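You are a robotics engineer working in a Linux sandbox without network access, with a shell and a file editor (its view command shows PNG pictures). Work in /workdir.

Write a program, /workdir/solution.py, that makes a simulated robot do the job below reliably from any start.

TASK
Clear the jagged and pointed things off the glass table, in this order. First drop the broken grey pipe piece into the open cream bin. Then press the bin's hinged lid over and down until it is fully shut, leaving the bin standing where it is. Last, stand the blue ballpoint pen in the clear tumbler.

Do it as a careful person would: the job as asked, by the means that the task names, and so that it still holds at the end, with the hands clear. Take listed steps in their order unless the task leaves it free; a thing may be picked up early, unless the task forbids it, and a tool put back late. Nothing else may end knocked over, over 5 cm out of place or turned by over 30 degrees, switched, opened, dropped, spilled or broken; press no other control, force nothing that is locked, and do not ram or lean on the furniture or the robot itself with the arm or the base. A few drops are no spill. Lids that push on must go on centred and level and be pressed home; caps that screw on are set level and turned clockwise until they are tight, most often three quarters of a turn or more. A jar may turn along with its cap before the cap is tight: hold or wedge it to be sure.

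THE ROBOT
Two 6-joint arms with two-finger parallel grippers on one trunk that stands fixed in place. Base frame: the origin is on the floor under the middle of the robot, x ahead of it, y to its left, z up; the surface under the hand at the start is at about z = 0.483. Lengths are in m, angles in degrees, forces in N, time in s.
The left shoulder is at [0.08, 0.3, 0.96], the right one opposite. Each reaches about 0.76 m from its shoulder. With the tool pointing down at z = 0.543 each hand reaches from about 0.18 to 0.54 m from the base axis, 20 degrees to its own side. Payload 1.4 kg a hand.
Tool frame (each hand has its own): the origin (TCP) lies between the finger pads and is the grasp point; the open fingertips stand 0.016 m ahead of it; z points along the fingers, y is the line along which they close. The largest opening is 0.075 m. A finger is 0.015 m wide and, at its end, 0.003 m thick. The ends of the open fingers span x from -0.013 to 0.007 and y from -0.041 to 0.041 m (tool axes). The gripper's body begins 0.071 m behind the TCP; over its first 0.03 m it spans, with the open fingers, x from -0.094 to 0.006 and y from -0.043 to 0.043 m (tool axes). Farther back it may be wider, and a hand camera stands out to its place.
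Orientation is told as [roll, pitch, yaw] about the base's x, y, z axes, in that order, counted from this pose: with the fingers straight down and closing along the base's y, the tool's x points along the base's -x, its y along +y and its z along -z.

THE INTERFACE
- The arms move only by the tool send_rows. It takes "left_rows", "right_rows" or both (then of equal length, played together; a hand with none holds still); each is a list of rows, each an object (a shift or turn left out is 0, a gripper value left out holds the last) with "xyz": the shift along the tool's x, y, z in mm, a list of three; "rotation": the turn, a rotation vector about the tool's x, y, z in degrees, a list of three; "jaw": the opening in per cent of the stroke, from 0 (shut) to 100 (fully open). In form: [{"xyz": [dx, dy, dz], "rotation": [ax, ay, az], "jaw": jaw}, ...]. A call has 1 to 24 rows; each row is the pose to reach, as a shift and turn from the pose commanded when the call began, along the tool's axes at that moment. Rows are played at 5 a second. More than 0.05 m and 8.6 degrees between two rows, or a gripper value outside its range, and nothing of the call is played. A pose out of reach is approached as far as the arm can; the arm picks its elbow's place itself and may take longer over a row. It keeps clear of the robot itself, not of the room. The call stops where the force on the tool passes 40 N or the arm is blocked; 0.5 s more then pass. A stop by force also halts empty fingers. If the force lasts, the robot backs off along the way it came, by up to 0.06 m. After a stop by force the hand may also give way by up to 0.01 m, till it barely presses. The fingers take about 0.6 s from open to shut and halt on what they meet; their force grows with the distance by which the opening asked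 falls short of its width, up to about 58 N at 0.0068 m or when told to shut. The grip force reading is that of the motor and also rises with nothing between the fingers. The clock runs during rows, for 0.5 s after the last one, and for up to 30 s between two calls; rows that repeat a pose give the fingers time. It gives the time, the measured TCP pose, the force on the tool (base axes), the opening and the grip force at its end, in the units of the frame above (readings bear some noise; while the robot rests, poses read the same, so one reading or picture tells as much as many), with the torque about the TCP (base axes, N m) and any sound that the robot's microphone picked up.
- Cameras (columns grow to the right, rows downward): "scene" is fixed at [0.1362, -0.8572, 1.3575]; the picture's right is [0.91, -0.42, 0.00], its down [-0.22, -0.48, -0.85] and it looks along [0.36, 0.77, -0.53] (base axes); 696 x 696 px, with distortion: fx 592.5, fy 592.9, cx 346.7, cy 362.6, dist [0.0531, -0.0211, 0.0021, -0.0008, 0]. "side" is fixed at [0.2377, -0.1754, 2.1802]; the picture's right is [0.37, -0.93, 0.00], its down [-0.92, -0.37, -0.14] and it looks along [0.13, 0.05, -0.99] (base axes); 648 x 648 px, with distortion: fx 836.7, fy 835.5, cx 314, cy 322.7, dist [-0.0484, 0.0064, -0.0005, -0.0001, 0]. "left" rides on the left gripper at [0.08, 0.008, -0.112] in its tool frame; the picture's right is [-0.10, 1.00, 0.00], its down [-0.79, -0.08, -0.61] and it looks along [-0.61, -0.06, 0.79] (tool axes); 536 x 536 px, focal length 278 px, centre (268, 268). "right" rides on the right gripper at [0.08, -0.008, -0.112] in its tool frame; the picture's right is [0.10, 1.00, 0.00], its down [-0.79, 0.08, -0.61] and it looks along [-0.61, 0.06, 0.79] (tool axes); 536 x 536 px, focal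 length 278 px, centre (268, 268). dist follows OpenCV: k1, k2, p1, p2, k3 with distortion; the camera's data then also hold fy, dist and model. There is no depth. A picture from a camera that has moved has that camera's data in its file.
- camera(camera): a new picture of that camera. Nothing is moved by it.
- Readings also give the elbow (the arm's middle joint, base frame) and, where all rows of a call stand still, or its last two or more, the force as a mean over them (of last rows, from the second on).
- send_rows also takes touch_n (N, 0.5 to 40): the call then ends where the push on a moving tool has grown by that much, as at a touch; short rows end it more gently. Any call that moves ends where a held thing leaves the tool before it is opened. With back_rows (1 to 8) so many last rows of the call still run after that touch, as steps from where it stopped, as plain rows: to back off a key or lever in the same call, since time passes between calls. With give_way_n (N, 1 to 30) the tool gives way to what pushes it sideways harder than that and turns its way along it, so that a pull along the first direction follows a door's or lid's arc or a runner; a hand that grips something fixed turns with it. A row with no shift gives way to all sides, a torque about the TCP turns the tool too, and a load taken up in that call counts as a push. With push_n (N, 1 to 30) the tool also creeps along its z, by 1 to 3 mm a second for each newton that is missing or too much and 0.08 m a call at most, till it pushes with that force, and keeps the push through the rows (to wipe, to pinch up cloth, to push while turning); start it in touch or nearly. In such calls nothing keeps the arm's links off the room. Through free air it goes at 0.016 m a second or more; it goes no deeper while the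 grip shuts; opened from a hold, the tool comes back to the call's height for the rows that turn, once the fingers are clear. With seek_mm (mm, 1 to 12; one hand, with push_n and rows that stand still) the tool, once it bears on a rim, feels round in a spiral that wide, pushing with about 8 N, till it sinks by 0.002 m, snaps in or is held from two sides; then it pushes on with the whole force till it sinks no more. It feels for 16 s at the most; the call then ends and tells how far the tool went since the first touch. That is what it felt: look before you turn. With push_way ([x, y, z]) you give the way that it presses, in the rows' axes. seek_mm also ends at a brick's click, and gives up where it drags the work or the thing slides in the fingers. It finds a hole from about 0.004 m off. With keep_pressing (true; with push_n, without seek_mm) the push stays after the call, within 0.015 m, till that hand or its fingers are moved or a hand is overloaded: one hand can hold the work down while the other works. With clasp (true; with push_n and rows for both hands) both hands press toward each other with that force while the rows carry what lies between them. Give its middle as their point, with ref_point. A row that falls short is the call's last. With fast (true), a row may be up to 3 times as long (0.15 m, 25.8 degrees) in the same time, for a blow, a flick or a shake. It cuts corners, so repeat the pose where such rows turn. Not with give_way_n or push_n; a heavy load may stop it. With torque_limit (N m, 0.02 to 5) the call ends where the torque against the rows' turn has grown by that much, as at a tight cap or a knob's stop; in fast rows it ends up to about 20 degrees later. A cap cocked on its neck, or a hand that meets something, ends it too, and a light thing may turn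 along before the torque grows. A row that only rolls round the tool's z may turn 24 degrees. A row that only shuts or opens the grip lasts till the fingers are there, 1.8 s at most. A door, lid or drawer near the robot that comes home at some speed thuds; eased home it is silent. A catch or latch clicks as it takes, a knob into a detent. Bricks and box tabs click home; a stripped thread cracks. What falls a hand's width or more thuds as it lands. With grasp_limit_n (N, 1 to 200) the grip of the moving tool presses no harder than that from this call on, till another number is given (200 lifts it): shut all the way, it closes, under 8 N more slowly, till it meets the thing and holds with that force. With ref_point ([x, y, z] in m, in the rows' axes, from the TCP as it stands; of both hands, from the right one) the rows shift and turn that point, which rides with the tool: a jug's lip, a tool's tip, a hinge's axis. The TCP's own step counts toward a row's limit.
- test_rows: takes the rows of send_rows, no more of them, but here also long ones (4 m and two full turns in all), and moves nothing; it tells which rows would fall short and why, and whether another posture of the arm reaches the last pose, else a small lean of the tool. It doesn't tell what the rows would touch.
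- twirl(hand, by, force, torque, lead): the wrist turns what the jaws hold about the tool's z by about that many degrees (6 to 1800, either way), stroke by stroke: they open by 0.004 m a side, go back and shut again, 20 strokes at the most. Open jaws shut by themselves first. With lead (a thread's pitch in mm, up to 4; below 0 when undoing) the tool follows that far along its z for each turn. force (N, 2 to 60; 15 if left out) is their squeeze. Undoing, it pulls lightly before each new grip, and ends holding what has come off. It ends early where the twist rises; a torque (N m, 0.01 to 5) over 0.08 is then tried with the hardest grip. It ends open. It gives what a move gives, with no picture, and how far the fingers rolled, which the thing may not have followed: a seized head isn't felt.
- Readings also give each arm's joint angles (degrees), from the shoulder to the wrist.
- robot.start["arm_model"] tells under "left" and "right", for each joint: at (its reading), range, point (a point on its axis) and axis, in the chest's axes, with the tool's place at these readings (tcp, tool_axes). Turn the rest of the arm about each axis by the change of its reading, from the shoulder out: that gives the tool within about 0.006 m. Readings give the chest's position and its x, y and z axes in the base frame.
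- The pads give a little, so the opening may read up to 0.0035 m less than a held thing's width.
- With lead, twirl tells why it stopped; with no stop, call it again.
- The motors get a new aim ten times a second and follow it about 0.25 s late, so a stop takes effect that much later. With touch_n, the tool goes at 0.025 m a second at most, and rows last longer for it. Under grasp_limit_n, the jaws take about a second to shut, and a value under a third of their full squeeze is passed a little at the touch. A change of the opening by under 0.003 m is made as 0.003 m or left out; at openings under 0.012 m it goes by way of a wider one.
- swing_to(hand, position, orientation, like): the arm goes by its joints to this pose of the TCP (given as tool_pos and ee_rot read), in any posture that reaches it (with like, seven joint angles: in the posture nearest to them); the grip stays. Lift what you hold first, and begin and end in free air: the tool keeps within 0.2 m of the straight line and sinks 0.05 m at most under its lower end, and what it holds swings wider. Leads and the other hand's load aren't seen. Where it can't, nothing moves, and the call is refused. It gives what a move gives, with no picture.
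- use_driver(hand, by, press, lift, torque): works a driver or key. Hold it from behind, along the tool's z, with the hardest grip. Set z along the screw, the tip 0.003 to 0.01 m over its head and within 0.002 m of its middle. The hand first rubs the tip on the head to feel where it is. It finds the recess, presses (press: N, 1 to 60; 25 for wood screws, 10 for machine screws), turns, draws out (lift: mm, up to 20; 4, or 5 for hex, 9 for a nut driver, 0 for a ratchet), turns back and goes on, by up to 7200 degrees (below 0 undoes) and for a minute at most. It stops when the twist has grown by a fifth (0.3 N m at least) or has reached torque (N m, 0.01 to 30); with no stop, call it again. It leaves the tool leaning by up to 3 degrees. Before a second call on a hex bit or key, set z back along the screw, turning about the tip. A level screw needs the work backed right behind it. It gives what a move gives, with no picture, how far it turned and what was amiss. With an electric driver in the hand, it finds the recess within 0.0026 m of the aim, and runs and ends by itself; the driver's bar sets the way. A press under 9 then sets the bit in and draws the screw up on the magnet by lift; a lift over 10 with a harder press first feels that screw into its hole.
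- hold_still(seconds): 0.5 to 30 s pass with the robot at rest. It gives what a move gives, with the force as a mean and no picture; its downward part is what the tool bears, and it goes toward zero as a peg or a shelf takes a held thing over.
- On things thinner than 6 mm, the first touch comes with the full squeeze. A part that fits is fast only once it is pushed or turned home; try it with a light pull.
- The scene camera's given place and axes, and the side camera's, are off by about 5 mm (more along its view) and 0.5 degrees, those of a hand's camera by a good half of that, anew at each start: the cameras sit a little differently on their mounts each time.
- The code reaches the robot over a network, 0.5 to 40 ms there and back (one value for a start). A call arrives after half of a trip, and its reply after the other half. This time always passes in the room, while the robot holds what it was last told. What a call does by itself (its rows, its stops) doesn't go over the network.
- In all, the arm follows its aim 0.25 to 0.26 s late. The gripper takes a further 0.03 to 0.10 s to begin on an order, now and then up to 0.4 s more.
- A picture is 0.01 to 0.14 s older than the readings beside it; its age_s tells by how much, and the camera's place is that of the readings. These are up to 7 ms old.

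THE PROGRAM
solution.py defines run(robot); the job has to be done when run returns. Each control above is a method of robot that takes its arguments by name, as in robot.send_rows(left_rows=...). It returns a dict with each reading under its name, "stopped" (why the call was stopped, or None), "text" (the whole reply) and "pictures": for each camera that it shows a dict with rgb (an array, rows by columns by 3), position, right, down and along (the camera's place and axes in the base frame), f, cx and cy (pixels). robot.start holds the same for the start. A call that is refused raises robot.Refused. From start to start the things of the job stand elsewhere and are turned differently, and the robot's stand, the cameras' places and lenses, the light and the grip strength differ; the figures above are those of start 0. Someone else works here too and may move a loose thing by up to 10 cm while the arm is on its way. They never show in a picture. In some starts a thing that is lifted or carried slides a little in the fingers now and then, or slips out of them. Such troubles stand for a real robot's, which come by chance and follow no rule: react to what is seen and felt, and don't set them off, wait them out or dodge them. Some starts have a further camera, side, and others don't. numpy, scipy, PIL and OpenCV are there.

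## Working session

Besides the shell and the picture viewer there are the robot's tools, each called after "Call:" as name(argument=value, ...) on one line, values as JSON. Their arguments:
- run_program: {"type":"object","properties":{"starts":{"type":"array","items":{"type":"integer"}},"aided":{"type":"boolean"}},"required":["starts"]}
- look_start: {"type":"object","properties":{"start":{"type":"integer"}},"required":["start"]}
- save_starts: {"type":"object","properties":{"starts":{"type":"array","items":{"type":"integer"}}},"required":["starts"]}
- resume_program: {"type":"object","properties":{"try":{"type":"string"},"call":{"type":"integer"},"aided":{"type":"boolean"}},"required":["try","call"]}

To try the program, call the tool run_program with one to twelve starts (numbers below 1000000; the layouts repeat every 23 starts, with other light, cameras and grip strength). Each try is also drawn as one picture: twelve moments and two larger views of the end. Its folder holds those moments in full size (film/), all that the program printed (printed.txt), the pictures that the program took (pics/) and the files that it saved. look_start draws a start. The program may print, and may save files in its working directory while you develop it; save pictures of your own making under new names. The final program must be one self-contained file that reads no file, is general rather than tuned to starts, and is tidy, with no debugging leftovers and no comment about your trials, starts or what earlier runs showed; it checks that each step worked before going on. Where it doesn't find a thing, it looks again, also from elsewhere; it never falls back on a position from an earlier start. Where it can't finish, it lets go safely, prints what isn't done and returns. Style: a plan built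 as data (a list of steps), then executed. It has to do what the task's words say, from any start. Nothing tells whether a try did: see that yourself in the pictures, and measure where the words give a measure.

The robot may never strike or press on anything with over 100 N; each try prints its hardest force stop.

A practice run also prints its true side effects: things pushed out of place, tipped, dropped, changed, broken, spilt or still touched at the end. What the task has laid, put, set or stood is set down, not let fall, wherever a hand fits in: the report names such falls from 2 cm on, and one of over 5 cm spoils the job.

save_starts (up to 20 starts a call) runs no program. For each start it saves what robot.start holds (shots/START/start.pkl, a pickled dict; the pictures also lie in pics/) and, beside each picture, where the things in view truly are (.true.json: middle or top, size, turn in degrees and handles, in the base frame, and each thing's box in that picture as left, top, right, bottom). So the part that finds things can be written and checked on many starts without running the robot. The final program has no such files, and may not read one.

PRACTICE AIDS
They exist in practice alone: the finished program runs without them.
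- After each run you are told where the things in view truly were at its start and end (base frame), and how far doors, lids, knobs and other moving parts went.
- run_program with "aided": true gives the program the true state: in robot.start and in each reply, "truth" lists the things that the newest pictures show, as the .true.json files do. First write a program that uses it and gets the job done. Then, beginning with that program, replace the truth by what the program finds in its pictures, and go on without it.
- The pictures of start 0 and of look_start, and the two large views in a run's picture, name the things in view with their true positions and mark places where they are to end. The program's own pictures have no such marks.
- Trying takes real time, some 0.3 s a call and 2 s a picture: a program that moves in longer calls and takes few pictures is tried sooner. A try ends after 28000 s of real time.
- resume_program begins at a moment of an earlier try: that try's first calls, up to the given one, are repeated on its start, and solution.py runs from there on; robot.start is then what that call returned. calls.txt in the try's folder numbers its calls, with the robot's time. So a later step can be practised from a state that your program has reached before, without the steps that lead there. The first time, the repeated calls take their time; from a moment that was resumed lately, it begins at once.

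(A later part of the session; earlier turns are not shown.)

```bash
cd /workdir; cat src/70_plans.py src/60_bin.py
```

```text
# ---------------------------------------------------------------- choosing tool poses
# Each chooser tries a family of tracks and gives the best one as (merit, ...). A merit below zero can't be run.

NEARBY = 0.10
PEN_OPENING = 0.03
SURROUNDINGS = [box([-0.05, -0.8, 0.3], [0.25, 0.45, 0.35]), box([0.6, -1.0, 0.3], [0.6, 0.5, 0.3]),
                box([0.5, 0.77, 0.3], [0.6, 0.5, 0.32]), box([1.18, 0, 0.3], [0.5, 0.8, 0.45])]


@dataclass
class Grasp:
    """The tool's pose in the thing's frame, and the opening that it comes with."""
    tool: Pose
    opening: float


def tracks(p, axes, *shifts):
    """Tracks that keep their axes and visit each place shifted by each of the shifts."""
    return np.stack([p + s for s in shifts], 1), np.repeat(axes[:, None], len(shifts), 1)


def easiest(ease, liking):
    """The index of the best track and its merit. Liking, which is at most zero, only ranks those that can be run."""
    merit = np.where(ease > TIGHTEST, np.maximum(ease + liking + 0.03, 1e-4), ease - TIGHTEST - 1e-4)
    return np.argmax(merit), merit.max()


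def load_balls(shape, held):
    return np.c_[held.place(shape.balls[:, :3]), shape.balls[:, 3]]


def pick_axes(closing, lean):
    """Tool axes that point down as nearly as the closing line lets them, then lean about that line."""
    z = unit(closing * closing[:, 2:] - UP)
    return axes_from(closing, z) @ turn(np.outer(lean, [0, 1, 0]))


def pick_ease(room, p, axes, opening):
    z = axes[:, :, 2]
    space = replace(room, hand=hand_balls(opening), free_of_table=range(FINGER_BALLS))
    return space.ease(*tracks(p, axes, -NEARBY * z, -0.5 * NEARBY * z, 0, 0.06 * UP))


def pipe_grasp(room, pipe):
    """A pinch on the pipe's wall, or else a grip across its width."""
    options = []
    skin = np.vstack([PIPE.border, PIPE.skin])
    for opening, reach in ((0.04, PIPE.radius - PIPE.wall / 2), (STROKE, 0.0)):
        angle, y, flip, lean = combinations(np.arange(-20.0, 201, 10), [0, 0.01, 0.054, 0.062, 0.07], [-1, 1],
                                            [-35, -25, -15, 0, 15, 25, 35])
        outward = PIPE.surface(angle, y)[1]
        closing = outward @ pipe.R.T * flip[:, None]
        able = PIPE.covers(angle, y, 0.004) & (np.abs(closing[:, 2]) < 0.4)
        able &= (reach > 0) | PIPE.covers(angle + 180, y, 0.004)
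        if not able.any():
            continue
        axes = pick_axes(closing[able], lean[able])
        p = pipe.place(reach * outward + np.outer(y, [0, 1, 0]))[able]
        lowest = p[:, 2] + FINGERTIP * axes[:, 2, 2] - 0.01 * np.abs(axes[:, 2, 0]) - opening / 2 * np.abs(axes[:, 2, 1])
        p -= axes[:, :, 2] * np.maximum(TABLE + 0.005 - lowest, 0)[:, None]
        local = (pipe.place(skin) - p[:, None]) @ axes
        play = np.min([finger_distance(local + back * UP, opening).min(1) for back in (0, 0.015, 0.03, 0.05)], 0)
        liking = 1.5 * np.minimum(play - 0.012, 0) - 0.0001 * np.abs(lean[able]) - 0.01 * np.abs(axes[:, 2, 1]) - 0.05 * y[able]
        k, merit = easiest(np.where(play > 0.002, pick_ease(room, p, axes, opening), -1), liking)
        options.append((merit, Grasp(pipe.inverse() @ Pose(p[k], axes[k]), opening)))
    return max(options, key=lambda o: o[0], default=(-1, None))


def drop_pose(room, bin_, held):
    """A tool pose that has the pipe, held so, over the middle of the bin's mouth."""
    toward, tilt, spin = combinations(np.arange(0, 360, 45.0), [0, 15, 30, 45], np.arange(0, 360, 20.0))
    axes = turn(np.cross(heading(toward), UP) * tilt[:, None]) @ turn(np.outer(spin, UP)) @ TOOL_DOWN
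    lowest = (held.place(PIPE.balls[:, :3]) @ axes[:, 2].T - PIPE.balls[:, 3:]).min(0)
    p = bin_.rim - axes @ held.place([0.008, 0.03, 0])
    p[:, 2] = bin_.rim[2] + 0.025 - lowest
    space = replace(room, hand=np.vstack([hand_balls(STROKE), load_balls(PIPE, held)]))
    k, merit = easiest(space.ease(*tracks(p, axes, 0)), -0.0002 * tilt)
    return merit, Pose(p[k], axes[k])


def lid_stroke(room, bin_, first, last):
    """Poses in which the shut fingertips ride on the lid's top from one angle to the other."""
    out, aside, dip, skew, share, roll = combinations([0.15, 0.18, 0.21], [-0.05, 0, 0.05], [25, 35, 50, 70],
                                                      np.arange(0, 360, 15.0), [0, 0.5, 1], np.arange(-90, 91, 30))
    middle = (first + last) / 2
    lid = bin_.lid_pose(middle)
    pointing = (heading(skew) * np.cos(np.radians(dip))[:, None] - np.outer(np.sin(np.radians(dip)), UP)) @ lid.R.T

    def poses(angle, k):
        tip = bin_.lid_pose(angle).place(np.c_[out[k], aside[k], np.full(len(k), LID.crown)])
        z = dot(turn(np.outer(share[k] * (middle - angle), lid.R[:, 1])), pointing[k, None])
        return tip - FINGERTIP * z, axes_from(np.cross(UP, tip - room.linkage.foot), z) @ turn(np.outer(roll[k], UP))

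    able, ease = np.arange(len(out)), np.ones(len(out))
    for angle in np.linspace(first, last, 5):
        space = replace(room, solids=room.solids + bin_.body() + bin_.cover(angle), hand=hand_balls(0)[FINGER_BALLS + 4:])
        ease = np.minimum(ease, space.ease(*tracks(*poses(angle, able), 0)))
        able, ease = able[ease > TIGHTEST], ease[ease > TIGHTEST]
        if not len(able):
            return -1, None
    k, merit = easiest(ease, (0.0001 * (dip - 70) + 0.05 * (out - 0.21) - 0.05 * np.abs(aside))[able])
    angles = np.linspace(first, last, int(first - last) // 2 + 2)
    return merit, [Pose(*(a[0] for a in poses(angle, able[[k]]))) for angle in angles]


def lower_end(held):
    """The end of the held pen that is to go down: +1 for its point, -1 for its cap."""
    return -np.sign(held.inverse().p[0])


def insertion(room, tumbler, held, like=None):
    """Tool poses that have the pen, held so, over the tumbler, halfway in and standing in it, and one that backs away.

    Axes near the ones given as like are preferred.
    """
    toward, lean, spin = combinations(np.arange(0, 360, 15.0), [0, 8, 16, 23, 29], np.arange(-60, 61, 20.0))
    shaft = -lower_end(held) * held.R[:, 0]
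    axes = (axes_from(np.cross(UP, heading(toward)), heading(toward) * np.tan(np.radians(lean))[:, None] + UP)
            @ turn(np.outer(spin, UP)) @ axes_from(np.cross(shaft, UP), shaft).T)
    change = 0
    if like is not None:
        axes = np.vstack([axes, turn(np.column_stack(combinations(*[[-6.0, 0, 6]] * 3))) @ like])
        change = np.linalg.norm(turn_of(axes @ like.T), axis=1)
    upward = axes @ shaft
    lean = np.degrees(np.arccos(np.minimum(upward[:, 2], 1)))
    tip = tumbler.p + (TUMBLER.floor - 0.002) * UP - 0.45 * (TUMBLER.height - TUMBLER.floor) * (upward / upward[:, 2:] - UP)
    p = tip - axes @ (held.p - PEN.half_length * shaft)
    entry = tumbler.p + (TUMBLER.height + 0.04) * UP - tip
    track, track_axes = tracks(p, axes, entry, 0.35 * entry, 0, 0.06 * UP - 0.05 * axes[:, :, 2])
    space = replace(room, solids=room.solids + [TUMBLER.solid(tumbler)], hand=hand_balls(0.03)[4:])
    ease = np.where(lean < 33, space.ease(track, track_axes), -1)
    k, merit = easiest(ease, -0.000015 * lean ** 2 - 0.003 * np.abs(axes[:, 2, 1]) - 0.0005 * change)
    return merit, [Pose(place, axes[k]) for place in track[k]]


def pen_grasp(room, pen, tumbler):
    """A grip near one end of the pen, the cap's for choice, from which the other end can be stood in the tumbler.

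    Failing that, any grip: the pen can then be laid down at a handier spot.
    """
    options = [(-1, None)]
    cant = np.arange(-20.0, 21, 5)
    beside = replace(room, solids=room.solids + [TUMBLER.solid(tumbler)])
    for along, flip, lean in itertools.product([-0.046, 0.04], [-1, 1], range(-40, 41, 8)):
        closing = np.outer(flip * np.cos(np.radians(cant)), pen.R[:, 1]) + np.outer(np.sin(np.radians(cant)), UP)
        axes = pick_axes(closing, np.full(len(cant), lean))
        p = pen.place([along, 0, 0]) - axes @ [0, 0, FINGERTIP - 0.003]
        ease = pick_ease(beside, p, axes, PEN_OPENING)
        k, merit = easiest(np.minimum(ease, 0.02), -0.00005 * cant ** 2 - 0.004 * (along > 0) - 0.0001 * abs(lean))
        if merit > 0:
            tool = pen.inverse() @ Pose(p[k], axes[k])
            standing = insertion(room, tumbler, tool.inverse())[0]
            options.append((merit + 0.8 * min(standing, 0.055) if standing > 0 else 0.1 * merit, Grasp(tool, PEN_OPENING)))
    return max(options, key=lambda o: o[0])


def first_look(room, grasp_pose, opening):
    """A pose some way short of the grasp, shifted aside where that gives more room."""
    shifts = np.vstack([np.zeros(3), 0.03 * heading(np.arange(0, 360, 45.0)) + 0.01 * UP])
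    near = grasp_pose.backed(NEARBY)
    ease = replace(room, hand=hand_balls(opening)).ease(*tracks(near.p + shifts, np.tile(near.R, (len(shifts), 1, 1)), 0))
    return near.shifted(shifts[easiest(ease, -0.1 * np.linalg.norm(shifts, axis=1))[0]])


def free_spot(room, source, load):
    """A tool pose that lays the load down as it lay with the tool at the source, at a roomy spot of the table."""
    x, y, spin = combinations(np.arange(0.3, 0.43, 0.04), np.arange(-0.2, 0.13, 0.04), np.arange(0, 360, 30.0))
    axes = turn(np.outer(spin, UP)) @ source.R
    middle = axes @ load[:, :3].mean(0)
    p = np.c_[x - middle[:, 0], y - middle[:, 1], np.full(len(x), source.p[2] + 0.002)]
    laid = p[:, None] + load[:, :3] @ axes.transpose(0, 2, 1)
    around = np.min([(solid(laid) - load[:, 3]).min(1) for solid in room.solids], 0)
    ease = np.minimum(pick_ease(room, p, axes, 0.04), around)
    k, merit = easiest(ease, 0.2 * np.minimum(around - 0.1, 0))
    return merit, Pose(p[k], axes[k])


def viewpoint(room, mount, targets, distance, wishes):
    """A tool pose whose camera has the targets in free view beside the fingers, from about that far.

    Each wish is a line and the least and greatest angle that the line of sight should make with it.
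    """
    toward, dip, far, roll = combinations(np.arange(0, 360, 15.0), np.arange(10, 90, 12.0), distance * np.array([1, 1.25, 1.5]),
                                          np.arange(0, 360, 30.0))
    ray = heading(toward) * np.cos(np.radians(dip))[:, None] - np.outer(np.sin(np.radians(dip)), UP)
    eye = np.mean(targets, 0) - ray * far[:, None]
    camera = axes_from(np.cross(UP, ray), ray) @ turn(np.outer(roll, UP)) @ turn([-24, 0, 0])
    axes = camera @ mount.R.T
    p = eye - axes @ mount.p
    ease = room.ease(*tracks(p, axes, 0))
    able = ease > TIGHTEST
    lines = np.concatenate([np.linspace(eye[able], np.broadcast_to(t, eye[able].shape), 9)[:-2] for t in targets])
    blocked = np.zeros(len(eye))
    blocked[able] = np.clip(0.03 - np.min([solid(lines).min(0) for solid in room.solids], 0), 0, 0.04)
    x, y, z = np.moveaxis((targets - eye[:, None]) @ camera, -1, 0)
    fingers = np.interp(np.abs(x / z), [0.08, 0.14, 0.4, 0.9], [0.1, -0.27, -0.27, 0.15])
    outside = np.maximum.reduce([np.abs(x / z) - 0.85, -y / z - 0.85, y / z - fingers, 0 * z]).sum(1)
    askew = 0
    for line, least, greatest in wishes:
        angle = np.degrees(np.arccos(np.minimum(np.abs(ray @ line), 1)))
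        askew = askew + np.abs(angle - np.clip(angle, least, greatest))
    k, merit = easiest(ease, -0.3 * blocked - 0.02 * outside - 0.04 * (far - distance) - 0.0002 * askew)
    return merit, Pose(p[k], axes[k])


# ---------------------------------------------------------------- the bin

LID_OPEN = 94.0


@dataclass
class Bin:
    """The bin's foot, the bearing of its pedal side and the angle of its lid."""
    foot: np.ndarray
    front: float
    lid: float = LID_OPEN

    @property
    def rim(self):
        return self.foot + DRUM.height * UP

    def lid_pose(self, angle):
        ahead = heading(self.front)
        hinge = np.cross(UP, ahead)
        return Pose(self.rim - DRUM.radius * ahead + 0.004 * UP, turn(-angle * hinge) @ axes_from(hinge, UP))

    def body(self):
        ahead = heading(self.front)
        return [cylinder((self.foot + self.rim) / 2, UP, DRUM.radius + 0.002, DRUM.height / 2 + 0.003),
                box(self.foot + 0.15 * ahead + 0.025 * UP, [0.032, 0.045, 0.025], axes_from(np.cross(UP, ahead), UP))]

    def cover(self, angle):
        lid = self.lid_pose(angle)
        return [cylinder(lid.place(LID.middle + 0.014 * UP), lid.R[:, 2], LID.radius + 0.003, 0.016),
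                box(lid.place([0.26, 0, 0.003]), [0.018, 0.045, 0.008], lid.R)]

    def hulls(self):
        around = np.arange(0, 360, 15.0)
        return [self.foot + np.vstack([ring(DRUM.radius, z, around)[0] for z in np.linspace(0, DRUM.height, 8)]),
                self.lid_pose(self.lid).place(LID.middle + ring(LID.radius, 0.01, around)[0])]


def lid_scores(bins, views):
    """For bins that stand at one place: how well the views bear out the lid of each."""
    eyes = [fit(DRUM, view, Pose(bins[0].foot, np.eye(3)), slop=0.015, give=np.zeros(6)).eye for view in views]
    give = np.array([0.003, 0.003, 0.002, 0.5, 0.5, 0.5])
    return [sum(fit(LID, view, b.lid_pose(b.lid), eye, 0.006, give).score for view, eye in zip(views, eyes)) for b in bins]
```

```bash
cd /workdir; cat src/40_vision.py src/50_shapes.py
```

```text
# ---------------------------------------------------------------- pictures

EDGE_WAYS = 12
CHANCE = 0.3


def ramp(x, zero, one):
    return np.clip((x - zero) / (one - zero), 0, 1).astype(np.float32)


def blur(image, sigma):
    return cv2.GaussianBlur(image, (0, 0), sigma)


class View:
    """An undistorted picture with maps of its edges and colours.

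    The doubt tells how far the camera may be from its given place (m) and axes (degrees).
    """

    def __init__(self, picture, doubt):
        self.eye = eye_of(picture)
        self.doubt = doubt
        self.focal = np.array([picture['f'], picture.get('fy', picture['f'])])
        self.centre = np.array([picture['cx'], picture['cy']]) - 0.5
        rgb = np.asarray(picture['rgb'], np.float32)
        if picture.get('dist') is not None:
            lens = np.array([[self.focal[0], 0, self.centre[0]], [0, self.focal[1], self.centre[1]], [0, 0, 1]])
            grid = cv2.initUndistortRectifyMap(lens, np.array(picture['dist'], float), None, lens, rgb.shape[1::-1], cv2.CV_32FC1)
            rgb = cv2.remap(rgb, *grid, cv2.INTER_CUBIC, borderMode=cv2.BORDER_REPLICATE).clip(0, 255)
        self.rgb = rgb
        self.size = np.array(rgb.shape[1::-1])
        self.clear = np.zeros(rgb.shape[:2], np.uint8)
        self.clear[3:-3, 3:-3] = 1
        red, green, blue = np.moveaxis(np.log(blur(rgb, 0.7) + 15), -1, 0)
        light = (red + green + blue) / 3
        tones = np.stack([light, 1.2 * (red - blue), 1.2 * (green - (red + blue) / 2)], -1)
        self.slope = [cv2.Sobel(tones, cv2.CV_32F, dx, 1 - dx, scale=1 / 8) for dx in (1, 0)]
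        gx, gy = self.slope
        self.steep = np.sqrt(dot(gx, gx) + dot(gy, gy))
        self.faint = max(1.6 * float(np.percentile(self.steep, 30)), 0.008)
        bright = light - np.percentile(light, 50)
        self.maps = {
            'tinted': np.maximum(ramp(np.abs(red - blue - 0.1), 0.35, 0.6), ramp(red - green, 0.2, 0.35)),
            'rough': ramp(blur(self.steep, 1.0), 1.0 * self.faint, 4 * self.faint),
            'blue': ramp(blue - np.maximum(red, green), 0.1, 0.4),
            'lilac': ramp((red + blue) / 2 - green, 0.0, 0.06) * ramp(red - blue, 0.3, 0.1),
            'pale': ramp(bright, -0.1, 0.4) * ramp(np.abs(red - blue - 0.15), 0.6, 0.4) * ramp(red - green, 0.3, 0.2),
            'dark': ramp(bright, -0.1, -0.6) * ramp(np.abs(red - blue), 0.45, 0.25),
        }
        self.stacks = {}

    def settle(self, eye):
        """Takes this as the camera's true place and axes."""
        self.eye, self.doubt = eye, (0.001, 0.2)

    def pixels(self, local):
        return local[..., :2] / np.maximum(local[..., 2:], 1e-3) * self.focal + self.centre

    def project(self, points, eye=None):
        eye = eye or self.eye
        return self.pixels((points - eye.p) @ eye.R)

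    def hide(self, points, eye=None):
        """Leaves out the part of the picture that a solid with these corners covers."""
        eye = eye or self.eye
        points = points[(points - eye.p) @ eye.R[:, 2] > 0.01]
        if len(points) > 2:
            corners = np.clip(self.project(points, eye), -9000, 9000).astype(np.int32)
            cv2.fillConvexPoly(self.clear, cv2.convexHull(corners), 0)
            self.stacks.clear()

    def hide_balls(self, centres, radii):
        for local, radius in zip((centres - self.eye.p) @ self.eye.R, radii):
            if local[2] > max(radius, 0.3 * np.linalg.norm(local)):
                cv2.circle(self.clear, self.pixels(local).astype(int).tolist(), int(radius * self.focal[0] / local[2]), 0, -1)
        self.stacks.clear()

    def sample(self, image, pixels):
        grid = pixels.reshape(len(pixels), -1, 2).astype(np.float32)
        values = cv2.remap(image, grid[..., 0], grid[..., 1], cv2.INTER_LINEAR)
        return values.reshape(pixels.shape[:-1] + image.shape[2:])

    def edges_across(self, pixels, normals, reach):
        """Offsets along the normals, and for each pixel and offset how surely an edge runs across there."""
        offsets = np.arange(-reach - 0.5, reach + 0.75, 0.5)
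        places = pixels[:, None] + offsets[:, None] * normals[:, None]
        gx, gy = (self.sample(g, places) for g in self.slope)
        nx, ny = normals[:, 0, None, None], normals[:, 1, None, None]
        across, along = np.linalg.norm(gx * nx + gy * ny, axis=-1), np.linalg.norm(gy * nx - gx * ny, axis=-1)
        peak = (across[:, 1:-1] >= across[:, 2:]) & (across[:, 1:-1] > across[:, :-2])
        sure = ramp(across, 0.7 * self.faint, 2.5 * self.faint) * ramp(along / (across + 1e-6), 0.7, 0.3)
        return offsets[1:-1], (sure * self.sample(self.clear, places))[:, 1:-1] * peak

    def stack(self, slop):
        """Edge maps for each direction, widened by the slop in pixels, and the colour maps behind them."""
        slop = max(1, round(slop))
        if slop not in self.stacks:
            gx, gy = self.slope
            way = 0.5 * np.arctan2(2 * dot(gx, gy), dot(gx, gx) - dot(gy, gy))
            sure = ramp(self.steep, 0.7 * self.faint, 2.5 * self.faint) * self.clear
            sure *= ramp(self.steep / (cv2.dilate(self.steep, np.ones((3, 3))) + 1e-6), 0.6, 0.9)
            disc = cv2.getStructuringElement(cv2.MORPH_ELLIPSE, (2 * slop + 1,) * 2)
            layers = []
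            for k in range(EDGE_WAYS):
                near = blur(sure * ramp(np.cos(2 * (way - np.pi * k / EDGE_WAYS)), 0.75, 0.93), 0.8)
                near = blur(cv2.dilate(np.minimum(1.6 * near, 1), disc), 0.5 * slop)
                layers.append(near - 0.5 * cv2.blur(near, (10 * slop + 1,) * 2) - 0.5 * CHANCE)
            self.stacks[slop] = np.stack(layers + [blur(m, 0.4 * slop) for m in self.maps.values()]) * self.clear
        return self.stacks[slop]


@dataclass
class Sighting:
    """A thing as found in a picture, with the place of the camera that fits it."""
    score: float
    pose: Pose
    eye: Pose


def edge_pixels(shape, view, pose, eye):
    points, tangents = shape.outline(pose.inverse().place(eye.p))
    pixels = view.project(pose.place(points), eye)
    along = view.project(pose.place(points + 1e-4 * tangents), eye) - pixels
    along /= np.linalg.norm(along, axis=1, keepdims=True) + 1e-9
    return points, pixels, along[:, ::-1] * [-1, 1]


def rate(shape, view, pose, eye):
    """How well the picture bears the shape out at this pose: about 0 by chance, 1 at best."""
    _, pixels, normals = edge_pixels(shape, view, pose, eye)
    blurred = max(1.0, shape.blur * view.focal[0] / np.linalg.norm(pose.p - eye.p))
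    offsets, sure = view.edges_across(pixels, normals, math.ceil(2 * blurred))
    found = (sure * ramp(np.abs(offsets), 2 * blurred, blurred)).max(1)
    score = shape.edge_weight * np.mean((found - CHANCE) * view.sample(view.clear, pixels))
    for name, weight, points in shape.patches(pose.inverse().place(eye.p)):
        pixels = view.project(pose.place(points), eye)
        score += weight * np.mean(view.sample(view.maps[name], pixels) * view.sample(view.clear, pixels))
    return float(score)


ON_TABLE = np.array([0.05, 0.05, 0, 0, 0, 30])


def fit(shape, view, pose, eye=None, slop=0.005, give=ON_TABLE, axes=np.eye(3)):
    """Draws the shape's outline onto the picture's edges.

    The give tells how far the thing may shift along the axes and turn about them; the camera gives by its doubt.
    """
    eye = eye or view.eye
    spread = np.r_[give, [view.doubt[0]] * 3, [view.doubt[1]] * 3]
    x = np.r_[np.zeros(6), eye.p - view.eye.p, turn_of(eye.R @ view.eye.R.T)] / np.maximum(spread, 1e-9)

    def moved(x):
        d = x * spread
        return (Pose(pose.p + axes @ d[:3], turn(axes @ d[3:6]) @ pose.R),
                Pose(view.eye.p + d[6:9], turn(d[9:]) @ view.eye.R))

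    widest = max(1.5, slop * view.focal[0] / np.linalg.norm(pose.p - eye.p))
    for sigma in np.geomspace(widest, 1.0, 10):
        thing, camera = moved(x)
        points, pixels, normals = edge_pixels(shape, view, thing, camera)
        offsets, sure = view.edges_across(pixels, normals, math.ceil(2.5 * sigma))
        sure = sure * np.exp(-0.5 * (offsets / sigma) ** 2)
        miss = sure @ offsets / (sure.sum(1) + 1e-9)
        weight = sure.sum(1) / (sure.sum(1) + 0.3) * 40 / len(points) / (0.5 + 0.3 * sigma ** 2)
        placed = thing.place(points)
        local = (placed - camera.p) @ camera.R
        pull = normals * view.focal / np.maximum(local[:, 2:], 0.01)
        pull = np.c_[pull, -dot(pull, local[:, :2]) / np.maximum(local[:, 2], 0.01)] @ camera.R.T
        slopes = np.c_[pull @ axes, np.radians(np.cross(placed - thing.p, pull)) @ axes,
                       -pull, -np.radians(np.cross(placed - camera.p, pull))] * spread
        x = x + np.linalg.solve(slopes.T @ (slopes * weight[:, None]) + np.eye(12), slopes.T @ (weight * miss) - x)
    thing, camera = moved(x)
    return Sighting(rate(shape, view, thing, camera) - 0.004 * x[6:] @ x[6:], thing, camera)


def rough_scores(shape, view, eye, stack, pose, shifts):
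    """The shape's scores in the view's stack of maps, at this pose shifted by each of the shifts."""
    points, _, normals = edge_pixels(shape, view, pose, eye)
    ways = np.round(np.arctan2(normals[:, 1], normals[:, 0]) * EDGE_WAYS / np.pi).astype(int) % EDGE_WAYS
    parts = [(ways[::2], shape.edge_weight, points[::2])]
    parts += [(np.full(len(p), EDGE_WAYS + list(view.maps).index(name)), weight, p)
              for name, weight, p in shape.patches(pose.inverse().place(eye.p))]
    layers, weights, points = (np.concatenate(c) for c in zip(*[(n, np.full(len(p), w / len(p)), p) for n, w, p in parts]))
    local = ((pose.place(points) - eye.p) @ eye.R)[None] + (shifts @ eye.R)[:, None]
    at = np.clip(view.pixels(local) + 0.5, 0, view.size - 1).astype(np.int32)
    return stack[layers, at[..., 1], at[..., 0]] @ weights


def search(shape, view, low, high, rests, eye=None, keep=10, give=ON_TABLE):
    """The best sightings of the shape in any of the rest poses, shifted level by between low and high."""
    eye = eye or view.eye
    step = shape.step
    distance = np.linalg.norm(np.r_[np.add(low, high) / 2, 0] + rests[0].p - eye.p)
    stack = view.stack(0.7 * step * view.focal[0] / distance)
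    tile = step * max(4, round(0.12 * distance / step))
    rough = []
    for corner in itertools.product(*(np.arange(a, b + step / 2, tile) for a, b in zip(low, high))):
        spots = np.array([(x, y, 0) for x in np.arange(corner[0], min(corner[0] + tile, high[0] + step) - 1e-6, step)
                          for y in np.arange(corner[1], min(corner[1] + tile, high[1] + step) - 1e-6, step)])
        centre = spots.mean(0)
        seen = view.project(spots + rests[0].p, eye)
        if not ((seen > -20) & (seen < view.size + 20)).all(1).any():
            continue
        for rest in rests:
            scores = rough_scores(shape, view, eye, stack, rest.shifted(centre), spots - centre)
            rough += [(scores[k], rest.shifted(spots[k])) for k in np.argsort(-scores)[:4]]
    picked = []
    for _, pose in sorted(rough, key=lambda r: -r[0]):
        if not any(pose.near(other, 2.5 * step, 20) for other in picked):
            picked.append(pose)
            if len(picked) == keep:
                break
    return sorted((fit(shape, view, pose, eye, step, give) for pose in picked), key=lambda s: -s.score)


def best_shifts(shape, views, poses, step, count):
    """The poses, each shifted by up to count steps to where the views bear it out best; the best come first."""
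    shifts = step * np.column_stack(combinations(*[np.arange(-count, count + 1)] * 3))
    stacks = [view.stack(0.7 * step * view.focal[0] / np.linalg.norm(poses[0].p - view.eye.p)) for view in views]
    scores = [sum(rough_scores(shape, view, view.eye, stack, pose, shifts) for view, stack in zip(views, stacks)) for pose in poses]
    return [poses[k].shifted(shifts[scores[k].argmax()]) for k in np.argsort([-s.max() for s in scores])]


def triangulate(shape, views, rests, reach):
    """Finds a rod within reach of one of the rests, in views from known places. Gives its two ends and each view's score.

    Each view is matched on its own and counts only across its line of sight, so that small errors of their places do no harm.
    """
    def matched(view, pose):
        for step, angle in ((0.003, 4), (0.002, 2.5), (0.001, 1.5)):
            turns = turn(np.column_stack(combinations([0], [-angle, 0, angle], [-angle, 0, angle])))
            pose = best_shifts(shape, [view], [Pose(pose.p, pose.R @ R) for R in turns], step, 2)[0]
        return Sighting(rate(shape, view, pose, view.eye), pose, view.eye)

    leads = best_shifts(shape, views, rests, reach / 8, 8)[:3]
    lead, seen = max(((lead, [matched(view, lead) for view in views]) for lead in leads), key=lambda o: sum(s.score for s in o[1]))
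    ends = []
    for end in np.outer([-1, 1], [shape.half_length, 0, 0]):
        points = [s.pose.place(end) for s in seen] + [lead.place(end)]
        rays = [unit(point - s.eye.p) for point, s in zip(points, seen)]
        weights = [(np.eye(3) - np.outer(ray, ray)) * ramp(s.score, 0.2, 0.6) for ray, s in zip(rays, seen)] + [0.04 * np.eye(3)]
        ends.append(np.linalg.solve(sum(weights), sum(w @ point for w, point in zip(weights, points))))
    DBG_SEEN(views, seen)
    return np.array(ends), [s.score for s in seen]


def agreed(shape, sightings):
    """The pose that the views, each with its list of sightings, bear out best together, or None."""
    best, place = shape.enough, None
    for lead in itertools.chain(*sightings):
        backers = [next((s for s in seen if s.score > shape.chance and s.pose.near(lead.pose, 0.045, 15)), None)
                   for seen in sightings]
        backers = [s for s in backers if s]
        merit = sum(s.score - shape.chance for s in backers)
        if merit > best:
            rays = np.array([s.eye.p - s.pose.p for s in backers])
            weights = (rays[:, 2] / dot(rays, rays)) ** 2
            best, place = merit, Pose(np.average([s.pose.p for s in backers], 0, weights), lead.pose.R)
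    return place


# ---------------------------------------------------------------- the things' shapes
# A shape gives, in its own frame and for an eye there, its outline (points and tangents)
# and its patches (a colour map, the weight that it has, and points).
# It also tells the poses that it may rest in, the step of a search for it, the score that chance
# gives and by how much sightings have to beat that.


def lying(height, yaw_step, roll=0.0):
    return [Pose((TABLE + height) * UP, turn(yaw * UP) @ turn([0, roll, 0])) for yaw in range(0, 360, yaw_step)]


def ring(radius, z, angles):
    out = heading(angles)
    return radius * out + z * UP, np.cross(UP, out)


def stroke(a, b, n):
    return np.linspace(a, b, 2 * n + 1)[1::2], np.tile(unit(np.subtract(b, a)), (n, 1))


def joined(parts):
    return tuple(np.vstack(column) for column in zip(*parts))


def facing(eye, radius):
    """The bearing of the eye from an upright cylinder's axis, and half the angle of wall that it sees."""
    return bearing(eye), math.degrees(math.acos(min(1.0, radius / math.hypot(eye[0], eye[1]))))


def flanks(eye, low, high, n):
    """The two outlines of an upright cone between two (radius, height) pairs."""
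    radius = low[0] + (high[0] - low[0]) * (eye[2] - low[1]) / (high[1] - low[1])
    toward, half = facing(eye, abs(radius))
    if half < 20:
        return []
    return [stroke(*(r * heading(toward + side * half) + z * UP for r, z in (low, high)), n) for side in (-1, 1)]


class Pipe:
    """An arch of pipe wall round the y axis; one broken end runs out into a spike."""
    radius, wall, thinnest = 0.0338, 0.003, 0.0015
    blunt = np.array([(-38, -12), (3, -22), (52, -32), (105, -40), (135, -39.5), (178, -30), (218, -16)]) / [1, 1000]
    jagged = np.array([(-38, 43), (5, 117), (36.5, 35), (56, 28), (91, 21), (108, 23), (124, 19.5), (143, 22.5),
                       (173, 23.5), (218, 39)]) / [1, 1000]
    balls = np.array([(0, -0.008, 0.003, 0.044), (0, 0.015, 0, 0.044), (0.031, 0.06, 0, 0.022), (0.033, 0.097, 0.002, 0.02)])
    name, rests = 'pipe piece', lying(0.021, 9) + lying(radius, 9, roll=154)
    edge_weight, blur, step, chance, enough = 1.4, 0.0008, 0.005, 0.25, 0.2

    def __init__(self):
        loop = np.vstack([self.blunt[:1], self.jagged, self.blunt[::-1]])
        length = np.r_[0, np.cumsum(np.linalg.norm(np.diff(loop, axis=0) * [math.radians(self.radius), 1], axis=1))]
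        marks = np.arange(0.002, length[-1], 0.004)
        angle, y = (np.interp([marks, marks + 1e-5], length, column) for column in loop.T)
        self.border, self.border_normal = self.surface(angle[0], y[0])
        self.border_tangent = unit(self.surface(angle[1], y[1])[0] - self.border)
        self.cut_normal = np.cross(self.border_tangent, self.border_normal)
        angle, y = (g.ravel() for g in np.meshgrid(np.arange(-25, 215, 15.0), np.arange(-0.035, 0.11, 0.01)))
        self.skin, self.skin_normal = (a[self.covers(angle, y, 0.005)] for a in self.surface(angle, y))

    def surface(self, angle, y):
        normal = heading(angle)[:, [0, 2, 1]]
        return self.radius * normal + np.outer(y, [0, 1, 0]), normal

    def covers(self, angle, y, inset=0.0):
        angle = (angle + 90) % 360 - 90
        return ((y > np.interp(angle, *self.blunt.T, left=1, right=1) + inset)
                & (y < np.interp(angle, *self.jagged.T) - inset * np.where(y > 0.04, 4, 1)))

    def shown(self, points, normals, eye):
        ray = eye - points
        far = -2 * self.radius * dot(normals, ray) / (ray[:, 0] ** 2 + ray[:, 2] ** 2)
        exits = points + far[:, None] * ray
        through = far * np.linalg.norm(ray, axis=1) > 0.002
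        return ~(through & self.covers(np.degrees(np.arctan2(exits[:, 2], exits[:, 0])), exits[:, 1], -0.001))

    def outline(self, eye):
        ray = eye - self.border
        inner = dot(self.cut_normal, ray) * dot(self.border_normal, ray) > 0
        points = self.border - self.wall * self.border_normal * inner[:, None]
        shown = self.shown(self.border, self.border_normal, eye)
        toward, half = facing(eye[[0, 2]], self.radius)
        y = np.tile(np.arange(-0.04, 0.11, 0.004), 2)
        angle = toward + np.repeat([-half, half], len(y) // 2)
        sides = self.surface(angle, y)[0][self.covers(angle, y)]
        return joined([(points[shown], self.border_tangent[shown]), (sides, np.tile([0, 1.0, 0], (len(sides), 1)))])

    def patches(self, eye):
        square_on = dot(self.skin_normal, unit(eye - self.skin))
        broad = np.argsort(-square_on + 10 * np.maximum(self.skin[:, 1] - 0.03, 0))[:24]
        return [('tinted', -1.0, self.skin[::2]), ('rough', -0.5, self.skin[broad])]

    def solid(self, pose):
        return balls(pose.place(self.balls[:, :3]), self.balls[:, 3])


class Pen:
    """A capped pen along the x axis, its point at the plus end."""
    half_length, cap_radius, barrel_radius, thinnest = 0.07, 0.0047, 0.004, 0.003
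    balls = np.array([(x, 0, 0, 0.01) for x in np.linspace(-0.062, 0.062, 7)])
    name, rests = 'pen', lying(cap_radius, 6)
    edge_weight, blur, step, chance, enough = 0.4, 0.0008, 0.004, 0.55, 0.15

    @staticmethod
    def sideways(eye):
        return unit(np.cross([1.0, 0, 0], eye))

    @staticmethod
    def spots(first, last, n):
        return stroke([first, 0, 0], [last, 0, 0], n)[0]

    def outline(self, eye):
        side = self.sideways(eye)

        def at(x, r):
            return np.array([x, 0, 0]) + r * side

        parts = [stroke(at(x, -0.004), at(x, 0.004), 4) for x in (-0.07, -0.061, -0.029, -0.012)]
        for s in (-1, 1):
            parts += [stroke(at(-0.066, s * self.cap_radius), at(-0.013, s * self.cap_radius), 12),
                      stroke(at(-0.011, s * self.barrel_radius), at(0.055, s * self.barrel_radius), 14),
                      stroke(at(0.056, s * self.barrel_radius), at(0.07, s * 0.001), 5)]
        return joined(parts)

    def patches(self, eye):
        around = [self.spots(-0.07, 0.07, 8) + s * 0.014 * self.sideways(eye) for s in (-1, 1)]
        around = np.vstack(around + [self.spots(-0.085, -0.077, 2), self.spots(-0.005, 0.02, 3)])
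        return [('blue', 0.2, self.spots(-0.069, -0.062, 2)), ('blue', 0.3, self.spots(-0.027, -0.014, 4)),
                ('pale', 0.12, self.spots(-0.057, -0.033, 5)), ('blue', -0.3, self.spots(-0.055, -0.035, 4)),
                ('lilac', 0.1, self.spots(-0.008, 0.055, 8)), ('blue', -0.6, around)]

    def solid(self, pose):
        return cylinder(pose.p, pose.R[:, 0], self.cap_radius, self.half_length)

    def leaning(self, floor):
        """The poses in which it may lean across a glass whose floor is that high."""
        poses = []
        for toward, lean, end in itertools.product(range(0, 360, 15), (27, 35), (-1, 1)):
            shaft = unit(heading(toward) * math.tan(math.radians(lean)) + UP)
            foot = (TABLE + floor) * UP - 0.025 * heading(toward)
            poses.append(Pose(foot + self.half_length * shaft, axes_from(heading(toward + 90), end * shaft)[:, [2, 0, 1]]))
        return poses


class HeldPen(Pen):
    """The pen between fingers, which hide the middle of its cap, as its clip may."""

    def patches(self, eye):
        around = np.vstack([self.spots(-0.07, 0.07, 8) + s * 0.014 * self.sideways(eye) for s in (-1, 1)])
        return [('blue', 0.25, self.spots(-0.0695, -0.062, 3)), ('blue', 0.25, self.spots(-0.028, -0.0125, 5)),
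                ('blue', -0.25, self.spots(-0.079, -0.071, 3)), ('blue', -0.25, self.spots(-0.011, -0.002, 3)),
                ('lilac', 0.1, self.spots(-0.008, 0.06, 8)), ('blue', -0.4, around)]


class Tumbler:
    """A clear glass that stands on its origin."""
    radius, foot_radius, height, floor = 0.039, 0.033, 0.092, 0.012
    name, rests = 'tumbler', lying(0, 360)
    edge_weight, blur, step, chance, enough = 1.4, 0.0012, 0.005, 0.18, 0.15

    def outline(self, eye):
        toward, half = facing(eye, self.foot_radius)
        parts = [ring(self.radius - 0.001, self.height - 0.001, np.arange(0, 360, 4.5)),
                 ring(self.foot_radius - 0.003, self.floor, np.arange(0, 360, 15.0))]
        if half > 20:
            parts.append(ring(self.foot_radius, 0.001, toward + np.linspace(-half, half, 16)))
        return joined(parts + flanks(eye, (self.foot_radius, 0.0), (self.radius, self.height), 12))

    def patches(self, eye):
        return []

    def solid(self, pose):
        return cylinder(pose.p + self.height / 2 * UP, UP, self.radius, self.height / 2)


class Drum:
    """The bin's body: a cream wall with a dark rim and foot."""
    radius, height = 0.125, 0.345
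    name, rests = 'bin', lying(0, 360)
    edge_weight, blur, step, chance, enough = 0.7, 0.0015, 0.008, 0.2, 0.17

    def outline(self, eye):
        toward, half = facing(eye, self.radius)
        near = toward + np.linspace(-half, half, 24)
        parts = [ring(self.radius - 0.003, self.height, np.arange(0, 360, 5.0))]
        if half > 20:
            parts += [ring(self.radius - 0.003, z, near) for z in (0.025, self.height - 0.013)]
        return joined(parts + flanks(eye, (self.radius - 0.003, 0.03), (self.radius - 0.003, self.height - 0.02), 20))

    def patches(self, eye):
        toward, half = facing(eye, self.radius)
        wall = np.vstack([ring(self.radius, z, toward + np.linspace(-0.8, 0.8, 7) * half)[0] for z in (0.07, 0.15, 0.23, 0.3)])
        mouth = np.vstack([ring(r, self.height, np.arange(0, 360, 30.0))[0] for r in (0.05, 0.1)])
        return [('pale', 0.25, wall), ('dark', 0.25, mouth), ('rough', -0.3, wall)]


class Lid:
    """The bin's lid, with its origin on the hinge, x toward its free edge and z out of its top."""
    radius, skirt, crown = 0.125, 0.012, 0.028
    middle = np.array([0.126, 0, 0])
    edge_weight, blur = 0.8, 0.002

    def outline(self, eye):
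        angles = np.arange(0, 360, 4.0)
        points, tangents = ring(self.radius, 0.0, angles)
        skirt_seen = dot(heading(angles), eye - self.middle - points) > 0
        return points + self.middle + np.outer(skirt_seen == (eye[2] < 0), self.skirt * UP), tangents

    def patches(self, eye):
        face = self.middle + np.vstack([ring(r, 0.006, np.arange(0, 360, 20.0))[0] for r in (0.05, 0.1)])
        return [('pale', 0.45, face), ('rough', -0.3, face)]


PIPE, PEN, HELD_PEN, TUMBLER, DRUM, LID = Pipe(), Pen(), HeldPen(), Tumbler(), Drum(), Lid()
```

```bash
cd /workdir; cat dev/dbg.py; cat dev/sum.sh dev/log.sh; ls runs | tail -20
```

```text
import pickle
TRUTH, COUNT = {}, [0]
np.set_printoptions(precision=3, suppress=True, linewidth=200)
def DBG(*a):
    with open('log.txt', 'a') as f:
        print(*[np.round(x, 4) if isinstance(x, np.ndarray) else (round(float(x), 4) if isinstance(x, float) else x) for x in a], file=f)
def extra(r):
    skip = ('clock', 'left_', 'right_', 'chest', 'right joints', 'left joints')
    return [l for l in r['text'].split('\n') if not l.startswith(skip)], r['clock']
def truth(r): return {t['name']: t for t in r.get('truth') or []}
def DBG_TRUTH(r): TRUTH.update(truth(r))
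def DBG_LID(): return TRUTH.get('pedal bin lid', {}).get('now')
def DBG_ERR(shape, pose):
    t = TRUTH.get({'pipe piece': 'broken pipe piece', 'pen': 'ballpoint pen', 'tumbler': 'tumbler', 'bin': 'pedal bin'}[shape.name])
    if not t: return ''
    c = np.array(t.get('centre', t.get('top')))
    mine = pose.place([0, 0.038, 0]) if shape.name == 'pipe piece' else pose.p
    return 'ERR %s yaw %.0f/%.0f tilt %s' % (np.round(1000 * (mine - c)), bearing(pose.R[:, 0]), t['yaw'], t.get('tilt'))
def DBG_SNAP(job, cam):
    r = job.robot.camera(camera=cam); DBG_TRUTH(r)
    DBG('snap', cam, [(n[:6], t.get('centre'), t.get('yaw'), t.get('tilt')) for n, t in truth(r).items() if n in ('broken pipe piece', 'ballpoint pen')])
def DBG_DRAW(shape, view, s):
    im = (view.rgb[..., ::-1] * (0.6 + 0.4 * view.clear[..., None])).astype(np.uint8).copy()
    for p in edge_pixels(shape, view, s.pose, s.eye)[1]:
        if np.abs(p).max() < 5000: cv2.circle(im, (int(round(p[0])), int(round(p[1]))), 1, (0, 255, 0), -1)
    COUNT[0] += 1
    cv2.imwrite('fit%02d.jpg' % COUNT[0], im)


def DBG_DUMP(views, held, tool):
    COUNT[0] += 1
    pickle.dump(dict(views=[dict(rgb=v.rgb.astype(np.uint8), clear=v.clear, eye=(v.eye.p, v.eye.R), f=v.focal[0]) for v in views], held=(held.p, held.R), tool=(tool.p, tool.R), truth=dict(TRUTH)), open('held%02d.pkl' % COUNT[0], 'wb'))


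def DBG_SEEN(views, seen):
    for v, s in zip(views, seen): DBG_DRAW(PEN, v, s)


#!/bin/bash
for d in "$@"; do echo "== $d"; grep -E '^(TROUBLE|grasp|  pen|leans|stroke)' $d/log.txt | sed -e 's/ \[\[.*//' -e 's/array//g' -e 's/\(  pen \[[^]]*\]\) \[[^]]*\]/\1/' | cut -c1-130 | awk '/^  pen/{n++; if(n%4!=1&&n%4!=0) next} {print}'; grep -E '^play' $d/log.txt | python3 -c "
import sys,re
m=0
for l in sys.stdin:
    f=[float(x) for x in re.search(r' F \[([^]]*)\]',l).group(1).split()]; m=max(m,sum(x*x for x in f)**.5)
print('maxF',round(m,1))"; done
#!/bin/bash
# usage: log.sh run [from-pattern]
grep -v -E '^(play|reach)' runs/$1/log.txt | sed -n "/${2:-.}/,\$p" | cut -c1-${3:-170}
010_start5
011_start1
012_start1
012_start2
013_start1
013_start2
013_start3
014_start0
014_start4
014_start5
014_start6
014_start7
014_start8
015_start10
015_start11
015_start12
015_start13
015_start14
015_start15
015_start9
```

```bash
cd /workdir; grep -E '^(=====|TROUBLE|play|snap|grasp|insertion)' runs/015_start11/log.txt | sed -n '/take_pen/,$p' | cut -c1-260 | head -40; cat runs/015_start11/printed.txt
```

```text
===== take_pen
grasp left [ 0.044 -0.001  0.012] 0.03 [ 0.144 -0.25  -0.958] [[-24.902  86.157  72.089   7.94   -9.556  16.417]]
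play left 2 p [0.218 0.488 0.863] err [ 0.7 -0.1 -2.2] [ 0.   0.5 -0.1] F [2.3 2.3 0.2] o 0.0303 None ([], 109.0)
play left 20 p [0.399 0.147 0.6  ] err [3.6 1.5 4.5] [ 0.  -0.4  0.6] F [ 1.2  0.8 -1.7] o 0.0303 None ([], 113.8)
play left 4 p [0.413 0.117 0.577] err [4.5 0.4 4.4] [ 0.2 -0.8  0.2] F [-3.5  2.3  4. ] o 0.0303 None ([], 115.4)
play left 3 p [0.403 0.119 0.554] err [ 6.1 -2.1  4.6] [ 0.1 -0.7  0. ] F [0.8 0.  2. ] o 0.0303 None ([], 116.8)
TROUBLE take_pen the pen is no longer where it was seen
===== recover
play left 5 p [0.393 0.144 0.591] err [-3.1 -1.7 -5.1] [-0.2  0.4  0.2] F [ 2.5 -0.8 -4.1] o 0.0303 None ([], 118.6)
play left 20 p [0.221 0.489 0.865] err [ 3.8  0.8 -0.6] [-0.1 -0.2 -0.5] F [ 0.6 -1.2 -0.3] o 0.0303 None ([], 123.5)
===== pen_is_in_tumbler
===== take_pen
grasp left [ 0.047 -0.003  0.011] 0.03 [ 0.118 -0.561 -0.819] [[-28.216  90.767  66.039  -1.086 -26.021  17.38 ]]
play left 2 p [0.22  0.489 0.865] err [ 2.8  1.  -0.6] [-0.2 -0.1 -0.3] F [ 1.6  0.5 -0.8] o 0.0303 None ([], 136.3)
play left 24 p [0.415 0.096 0.587] err [8.8 1.2 7. ] [ 0.1 -1.3  0.4] F [0.7 0.3 2. ] o 0.0303 None ([], 142.0)
play left 5 p [0.418 0.052 0.563] err [-4.8 -0.2 -1.7] [-0.  -0.8 -0. ] F [-3.8  1.9  5.4] o 0.0303 None ([], 143.7)
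play left 1 p [0.42  0.052 0.564] err [-6.6 -0.7 -2. ] [-0.1 -0.4 -0.1] F [-1.4  0.4  2.8] o 0.0303 None ([], 144.4)
play left 2 p [0.419 0.04  0.545] err [-8.4  1.  -1.9] [-0.1  0.4 -0.1] F [-3.   2.5  5.3] o 0.0303 None ([], 145.6)
play left 2 p [0.413 0.038 0.527] err [ 3.9 -2.9 -0.2] [-0.4 -0.3  0. ] F [ 2.4  0.5 -1.1] o 0.0303 None ([], 146.8)
play left 1 p [0.408 0.041 0.525] err [ 2.4 -2.9 -2.1] [-0.4 -0.3  0. ] F [ 1.2 -1.1 -0.4] o 0.0303 None ([], 147.5)
play left 2 p [0.411 0.035 0.521] err [ 4.2 -2.9  0.7] [-0.6 -0.6 -0.1] F [-1.2  1.4  4.8] o 0.0303 None ([], 148.4)
play left 2 p [0.411 0.035 0.522] err [ 3.9 -2.7  0.8] [-0.5 -0.3 -0.2] F [-1.4  1.8  3.1] o 0.0204 None ([], 149.5)
play left 8 p [0.412 0.034 0.513] err [ 4.4 -3.9 -7.9] [-0.4  0.3 -0.3] F [-3.2  4.   9.3] o 0.0201 None ([], 151.6)
snap left [('broken', [0.604, -0.233, 0.569], -168.0, 64), ('ballpo', [0.44, -0.005, 0.488], 124.0, 9)]
play left 2 p [0.412 0.032 0.513] err [ 0.8 -1.6  0.4] [-0.6  0.1 -0.1] F [-1.4  2.4  8.4] o 0.0063 None ([], 152.8)
play left 6 p [0.405 0.037 0.556] err [ -8.    5.2 -17. ] [0.3 0.4 0.1] F [ 1.9 -0.4 -5. ] o 0.0063 None ([], 154.5)
play left 2 p [0.413 0.034 0.574] err [0.4 2.1 0.2] [0.4 0.5 0.1] F [-0.7  0.  -0.3] o 0.0063 None ([], 155.4)
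snap left [('broken', [0.604, -0.233, 0.569], -168.0, 64), ('ballpo', [0.444, -0.002, 0.547], 123.0, 38)]
===== stand_pen
play left 24 p [0.476 0.195 0.662] err [ 258.9 -292.6 -203.1] [-10.1 -26.8 -71. ] F [ 0.2 -0.4 -0.4] o 0.0 stopped in row 8 (left hand): the held thing left the tool; the commanded pose is now the measured one (['stopped in row 8 (left hand): the held thing le
TROUBLE stand_pen the left arm stopped: stopped in row 8 (left hand): the held thing left the tool; the commanded pose is now the measured one
===== recover
play left 2 p [0.476 0.195 0.662] err [0.  0.  0.1] [0. 0. 0.] F [ 0.2  0.  -0.6] o 0.0399 None ([], 159.9)
play left 18 p [0.22  0.49  0.864] err [ 2.4  2.3 -0.9] [-0.1 -0.2 -0.5] F [ 3.4  2.9 -0.6] o 0.0399 None ([], 164.1)
===== pen_is_in_tumbler
===== take_pen
play left 24 p [0.375 0.091 0.67 ] err [ 1.5 -1.5  2.6] [-0.4 -0.4  0.6] F [-4.7  4.4  2.7] o 0.0399 None ([], 190.5)
play left 10 p [ 0.298 -0.167  0.665] err [ 1.5 -2.2  6.1] [-0.4  0.1  0.5] F [ 0.6 -3.5 -0.6] o 0.0399 None ([], 193.1)
play left 24 p [0.35  0.074 0.651] err [-3.8  3.  -4.6] [ 1.   0.7 -0.6] F [-3.6  2.1  0.8] o 0.0399 None ([], 204.6)
play left 8 p [0.4   0.084 0.651] err [-4.4  1.7 -5.4] [ 0.7  0.6 -0.6] F [ 4.8 -2.  -3.8] o 0.0399 None ([], 206.7)
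take_pen: the pen is no longer where it was seen
stand_pen: the left arm stopped: stopped in row 8 (left hand): the held thing left the tool; the commanded pose is now the measured one
take_pen: the pen could not be found
take_pen: the pen could not be found
take_pen: the pen could not be found
take_pen: the pen could not be found
take_pen: the pen could not be found
Not done: stand the pen in the tumbler; take the hands clear.
```

```bash
cd /workdir; grep -E '^(=====|TROUBLE|play|snap|grasp|insertion)' runs/015_start9/log.txt | sed -n '/drop_pipe/,/shut_lid/p' | cut -c1-260 | head -40
```

```text
===== drop_pipe
play left 24 p [ 0.567 -0.154  0.88 ] err [ 1.4 -3.1 -4.7] [1.1 1.5 0.5] F [-3.   2.9  1.7] o 0.0054 None ([], 45.8)
play left 4 p [ 0.526 -0.22   0.864] err [ 13.7  16.7 -15.7] [1.  3.  3.7] F [ 0.2  0.7 -4.7] o 0.0054 None (['left hand out of reach, approached as far as the arm can: row 3 (row 3: the arm is stretched; short by 0.012 m and 2.0 degrees)'], 46.9)
snap left [('broken', [0.563, -0.207, 0.898], 116.0, 37), ('ballpo', [0.437, 0.046, 0.488], -93.0, 7)]
play left 2 p [ 0.525 -0.22   0.866] err [-0.9 -0.4  1.8] [1.  2.9 3.6] F [ 0.5 -0.2 -5.3] o 0.0751 None (['heard: thud'], 50.0)
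snap left [('broken', [0.539, -0.223, 0.534], -57.0, 173), ('ballpo', [0.437, 0.046, 0.488], -93.0, 7)]
===== pipe_is_in_bin
play left 24 p [0.463 0.404 0.888] err [-33.   -6.8  16.9] [-0.2  1.9  3.1] F [ 7.7  1.1 -0.5] o 0.0751 None ([], 55.9)
play left 13 p [0.178 0.466 0.891] err [-39.1 -21.6  25.8] [-0.1  1.6  2.8] F [2.6 2.4 0.7] o 0.0751 None ([], 59.0)
TROUBLE pipe_is_in_bin the left arm fell short
===== take_pipe
play left 3 p [0.211 0.485 0.865] err [-6.1 -2.1 -0.4] [-0.7  1.7  3.3] F [-3.8 -2.9 -0.6] o 0.0751 None ([], 74.9)
play left 24 p [ 0.46  -0.001  0.827] err [25.7 14.3  2.7] [-1.   1.5  4.1] F [-4.2  4.1  0.5] o 0.0751 None ([], 97.2)
play left 11 p [ 0.329 -0.162  0.671] err [32.   2.6 10.9] [-1.3  2.   4. ] F [-2.7  6.1  2.6] o 0.0751 None ([], 100.0)
play left 8 p [0.337 0.043 0.644] err [-17.7   5.  -15.8] [0.1 1.9 2.8] F [-0.2 -0.4 -1.7] o 0.0751 None ([], 108.5)
play left 24 p [0.209 0.478 0.866] err [-16.3  -7.6   3.4] [-0.3  2.   3. ] F [-0.7  0.3 -1. ] o 0.0751 None ([], 123.2)
play left 1 p [0.202 0.481 0.87 ] err [-14.9  -6.5   5. ] [-0.2  1.7  2.9] F [2.4 2.2 0.3] o 0.0751 None ([], 124.0)
play right 24 p [ 0.494 -0.26   1.149] err [-1.  -3.3  5.8] [ 0.1 -1.3 -0.7] F [-0.6 -0.3  1.1] o 0.0751 None ([], 130.0)
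play right 23 p [ 0.278 -0.265  0.654] err [ 2.6  3.3 -0.7] [ 0.7 -0.1  0.1] F [0.2 1.4 3.6] o 0.0751 None ([], 135.1)
play right 24 p [ 0.536 -0.252  1.138] err [ -1.1   1.5 -11.7] [-0.5  1.5  0.2] F [-3.   0.7 -3.1] o 0.0751 None ([], 150.3)
play right 24 p [ 0.281 -0.519  0.879] err [ 4.4 -1.1  2.6] [-0.6 -0.8  0.4] F [ 2.3 -0.4  1.5] o 0.0751 None ([], 155.7)
play right 3 p [ 0.22  -0.489  0.867] err [ 3.  -1.8  1.8] [-0.4 -0.6  0.3] F [-1.2  1.5 -0.8] o 0.0751 None ([], 156.8)
play left 22 p [0.521 0.109 0.659] err [18.7 14.7  1.4] [-0.4  0.9  3.1] F [ 3.4  0.  -1.1] o 0.0751 None ([], 162.0)
play left 11 p [ 0.286 -0.046  0.655] err [  2.9 -10.9  -4.7] [-0.1  2.2  3.9] F [ 3.  -2.1 -2.5] o 0.0751 None ([], 168.6)
TROUBLE take_pipe the pipe piece could not be found
===== recover
play left 24 p [0.209 0.479 0.865] err [-21.4  -4.3   1.5] [-0.5  1.3  3.5] F [ 4.4  3.7 -0.6] o 0.0751 None ([], 182.6)
play left 1 p [0.196 0.483 0.867] err [-21.5  -4.6   1.8] [-0.6  1.5  3.4] F [4.2 4.1 0.5] o 0.0751 None ([], 183.3)
===== pipe_is_in_bin
play left 2 p [0.214 0.486 0.866] err [-3.4 -1.2  0.8] [-0.6  1.4  3.3] F [-2.6 -2.5  0.1] o 0.0751 None ([], 184.3)
===== shut_lid
```

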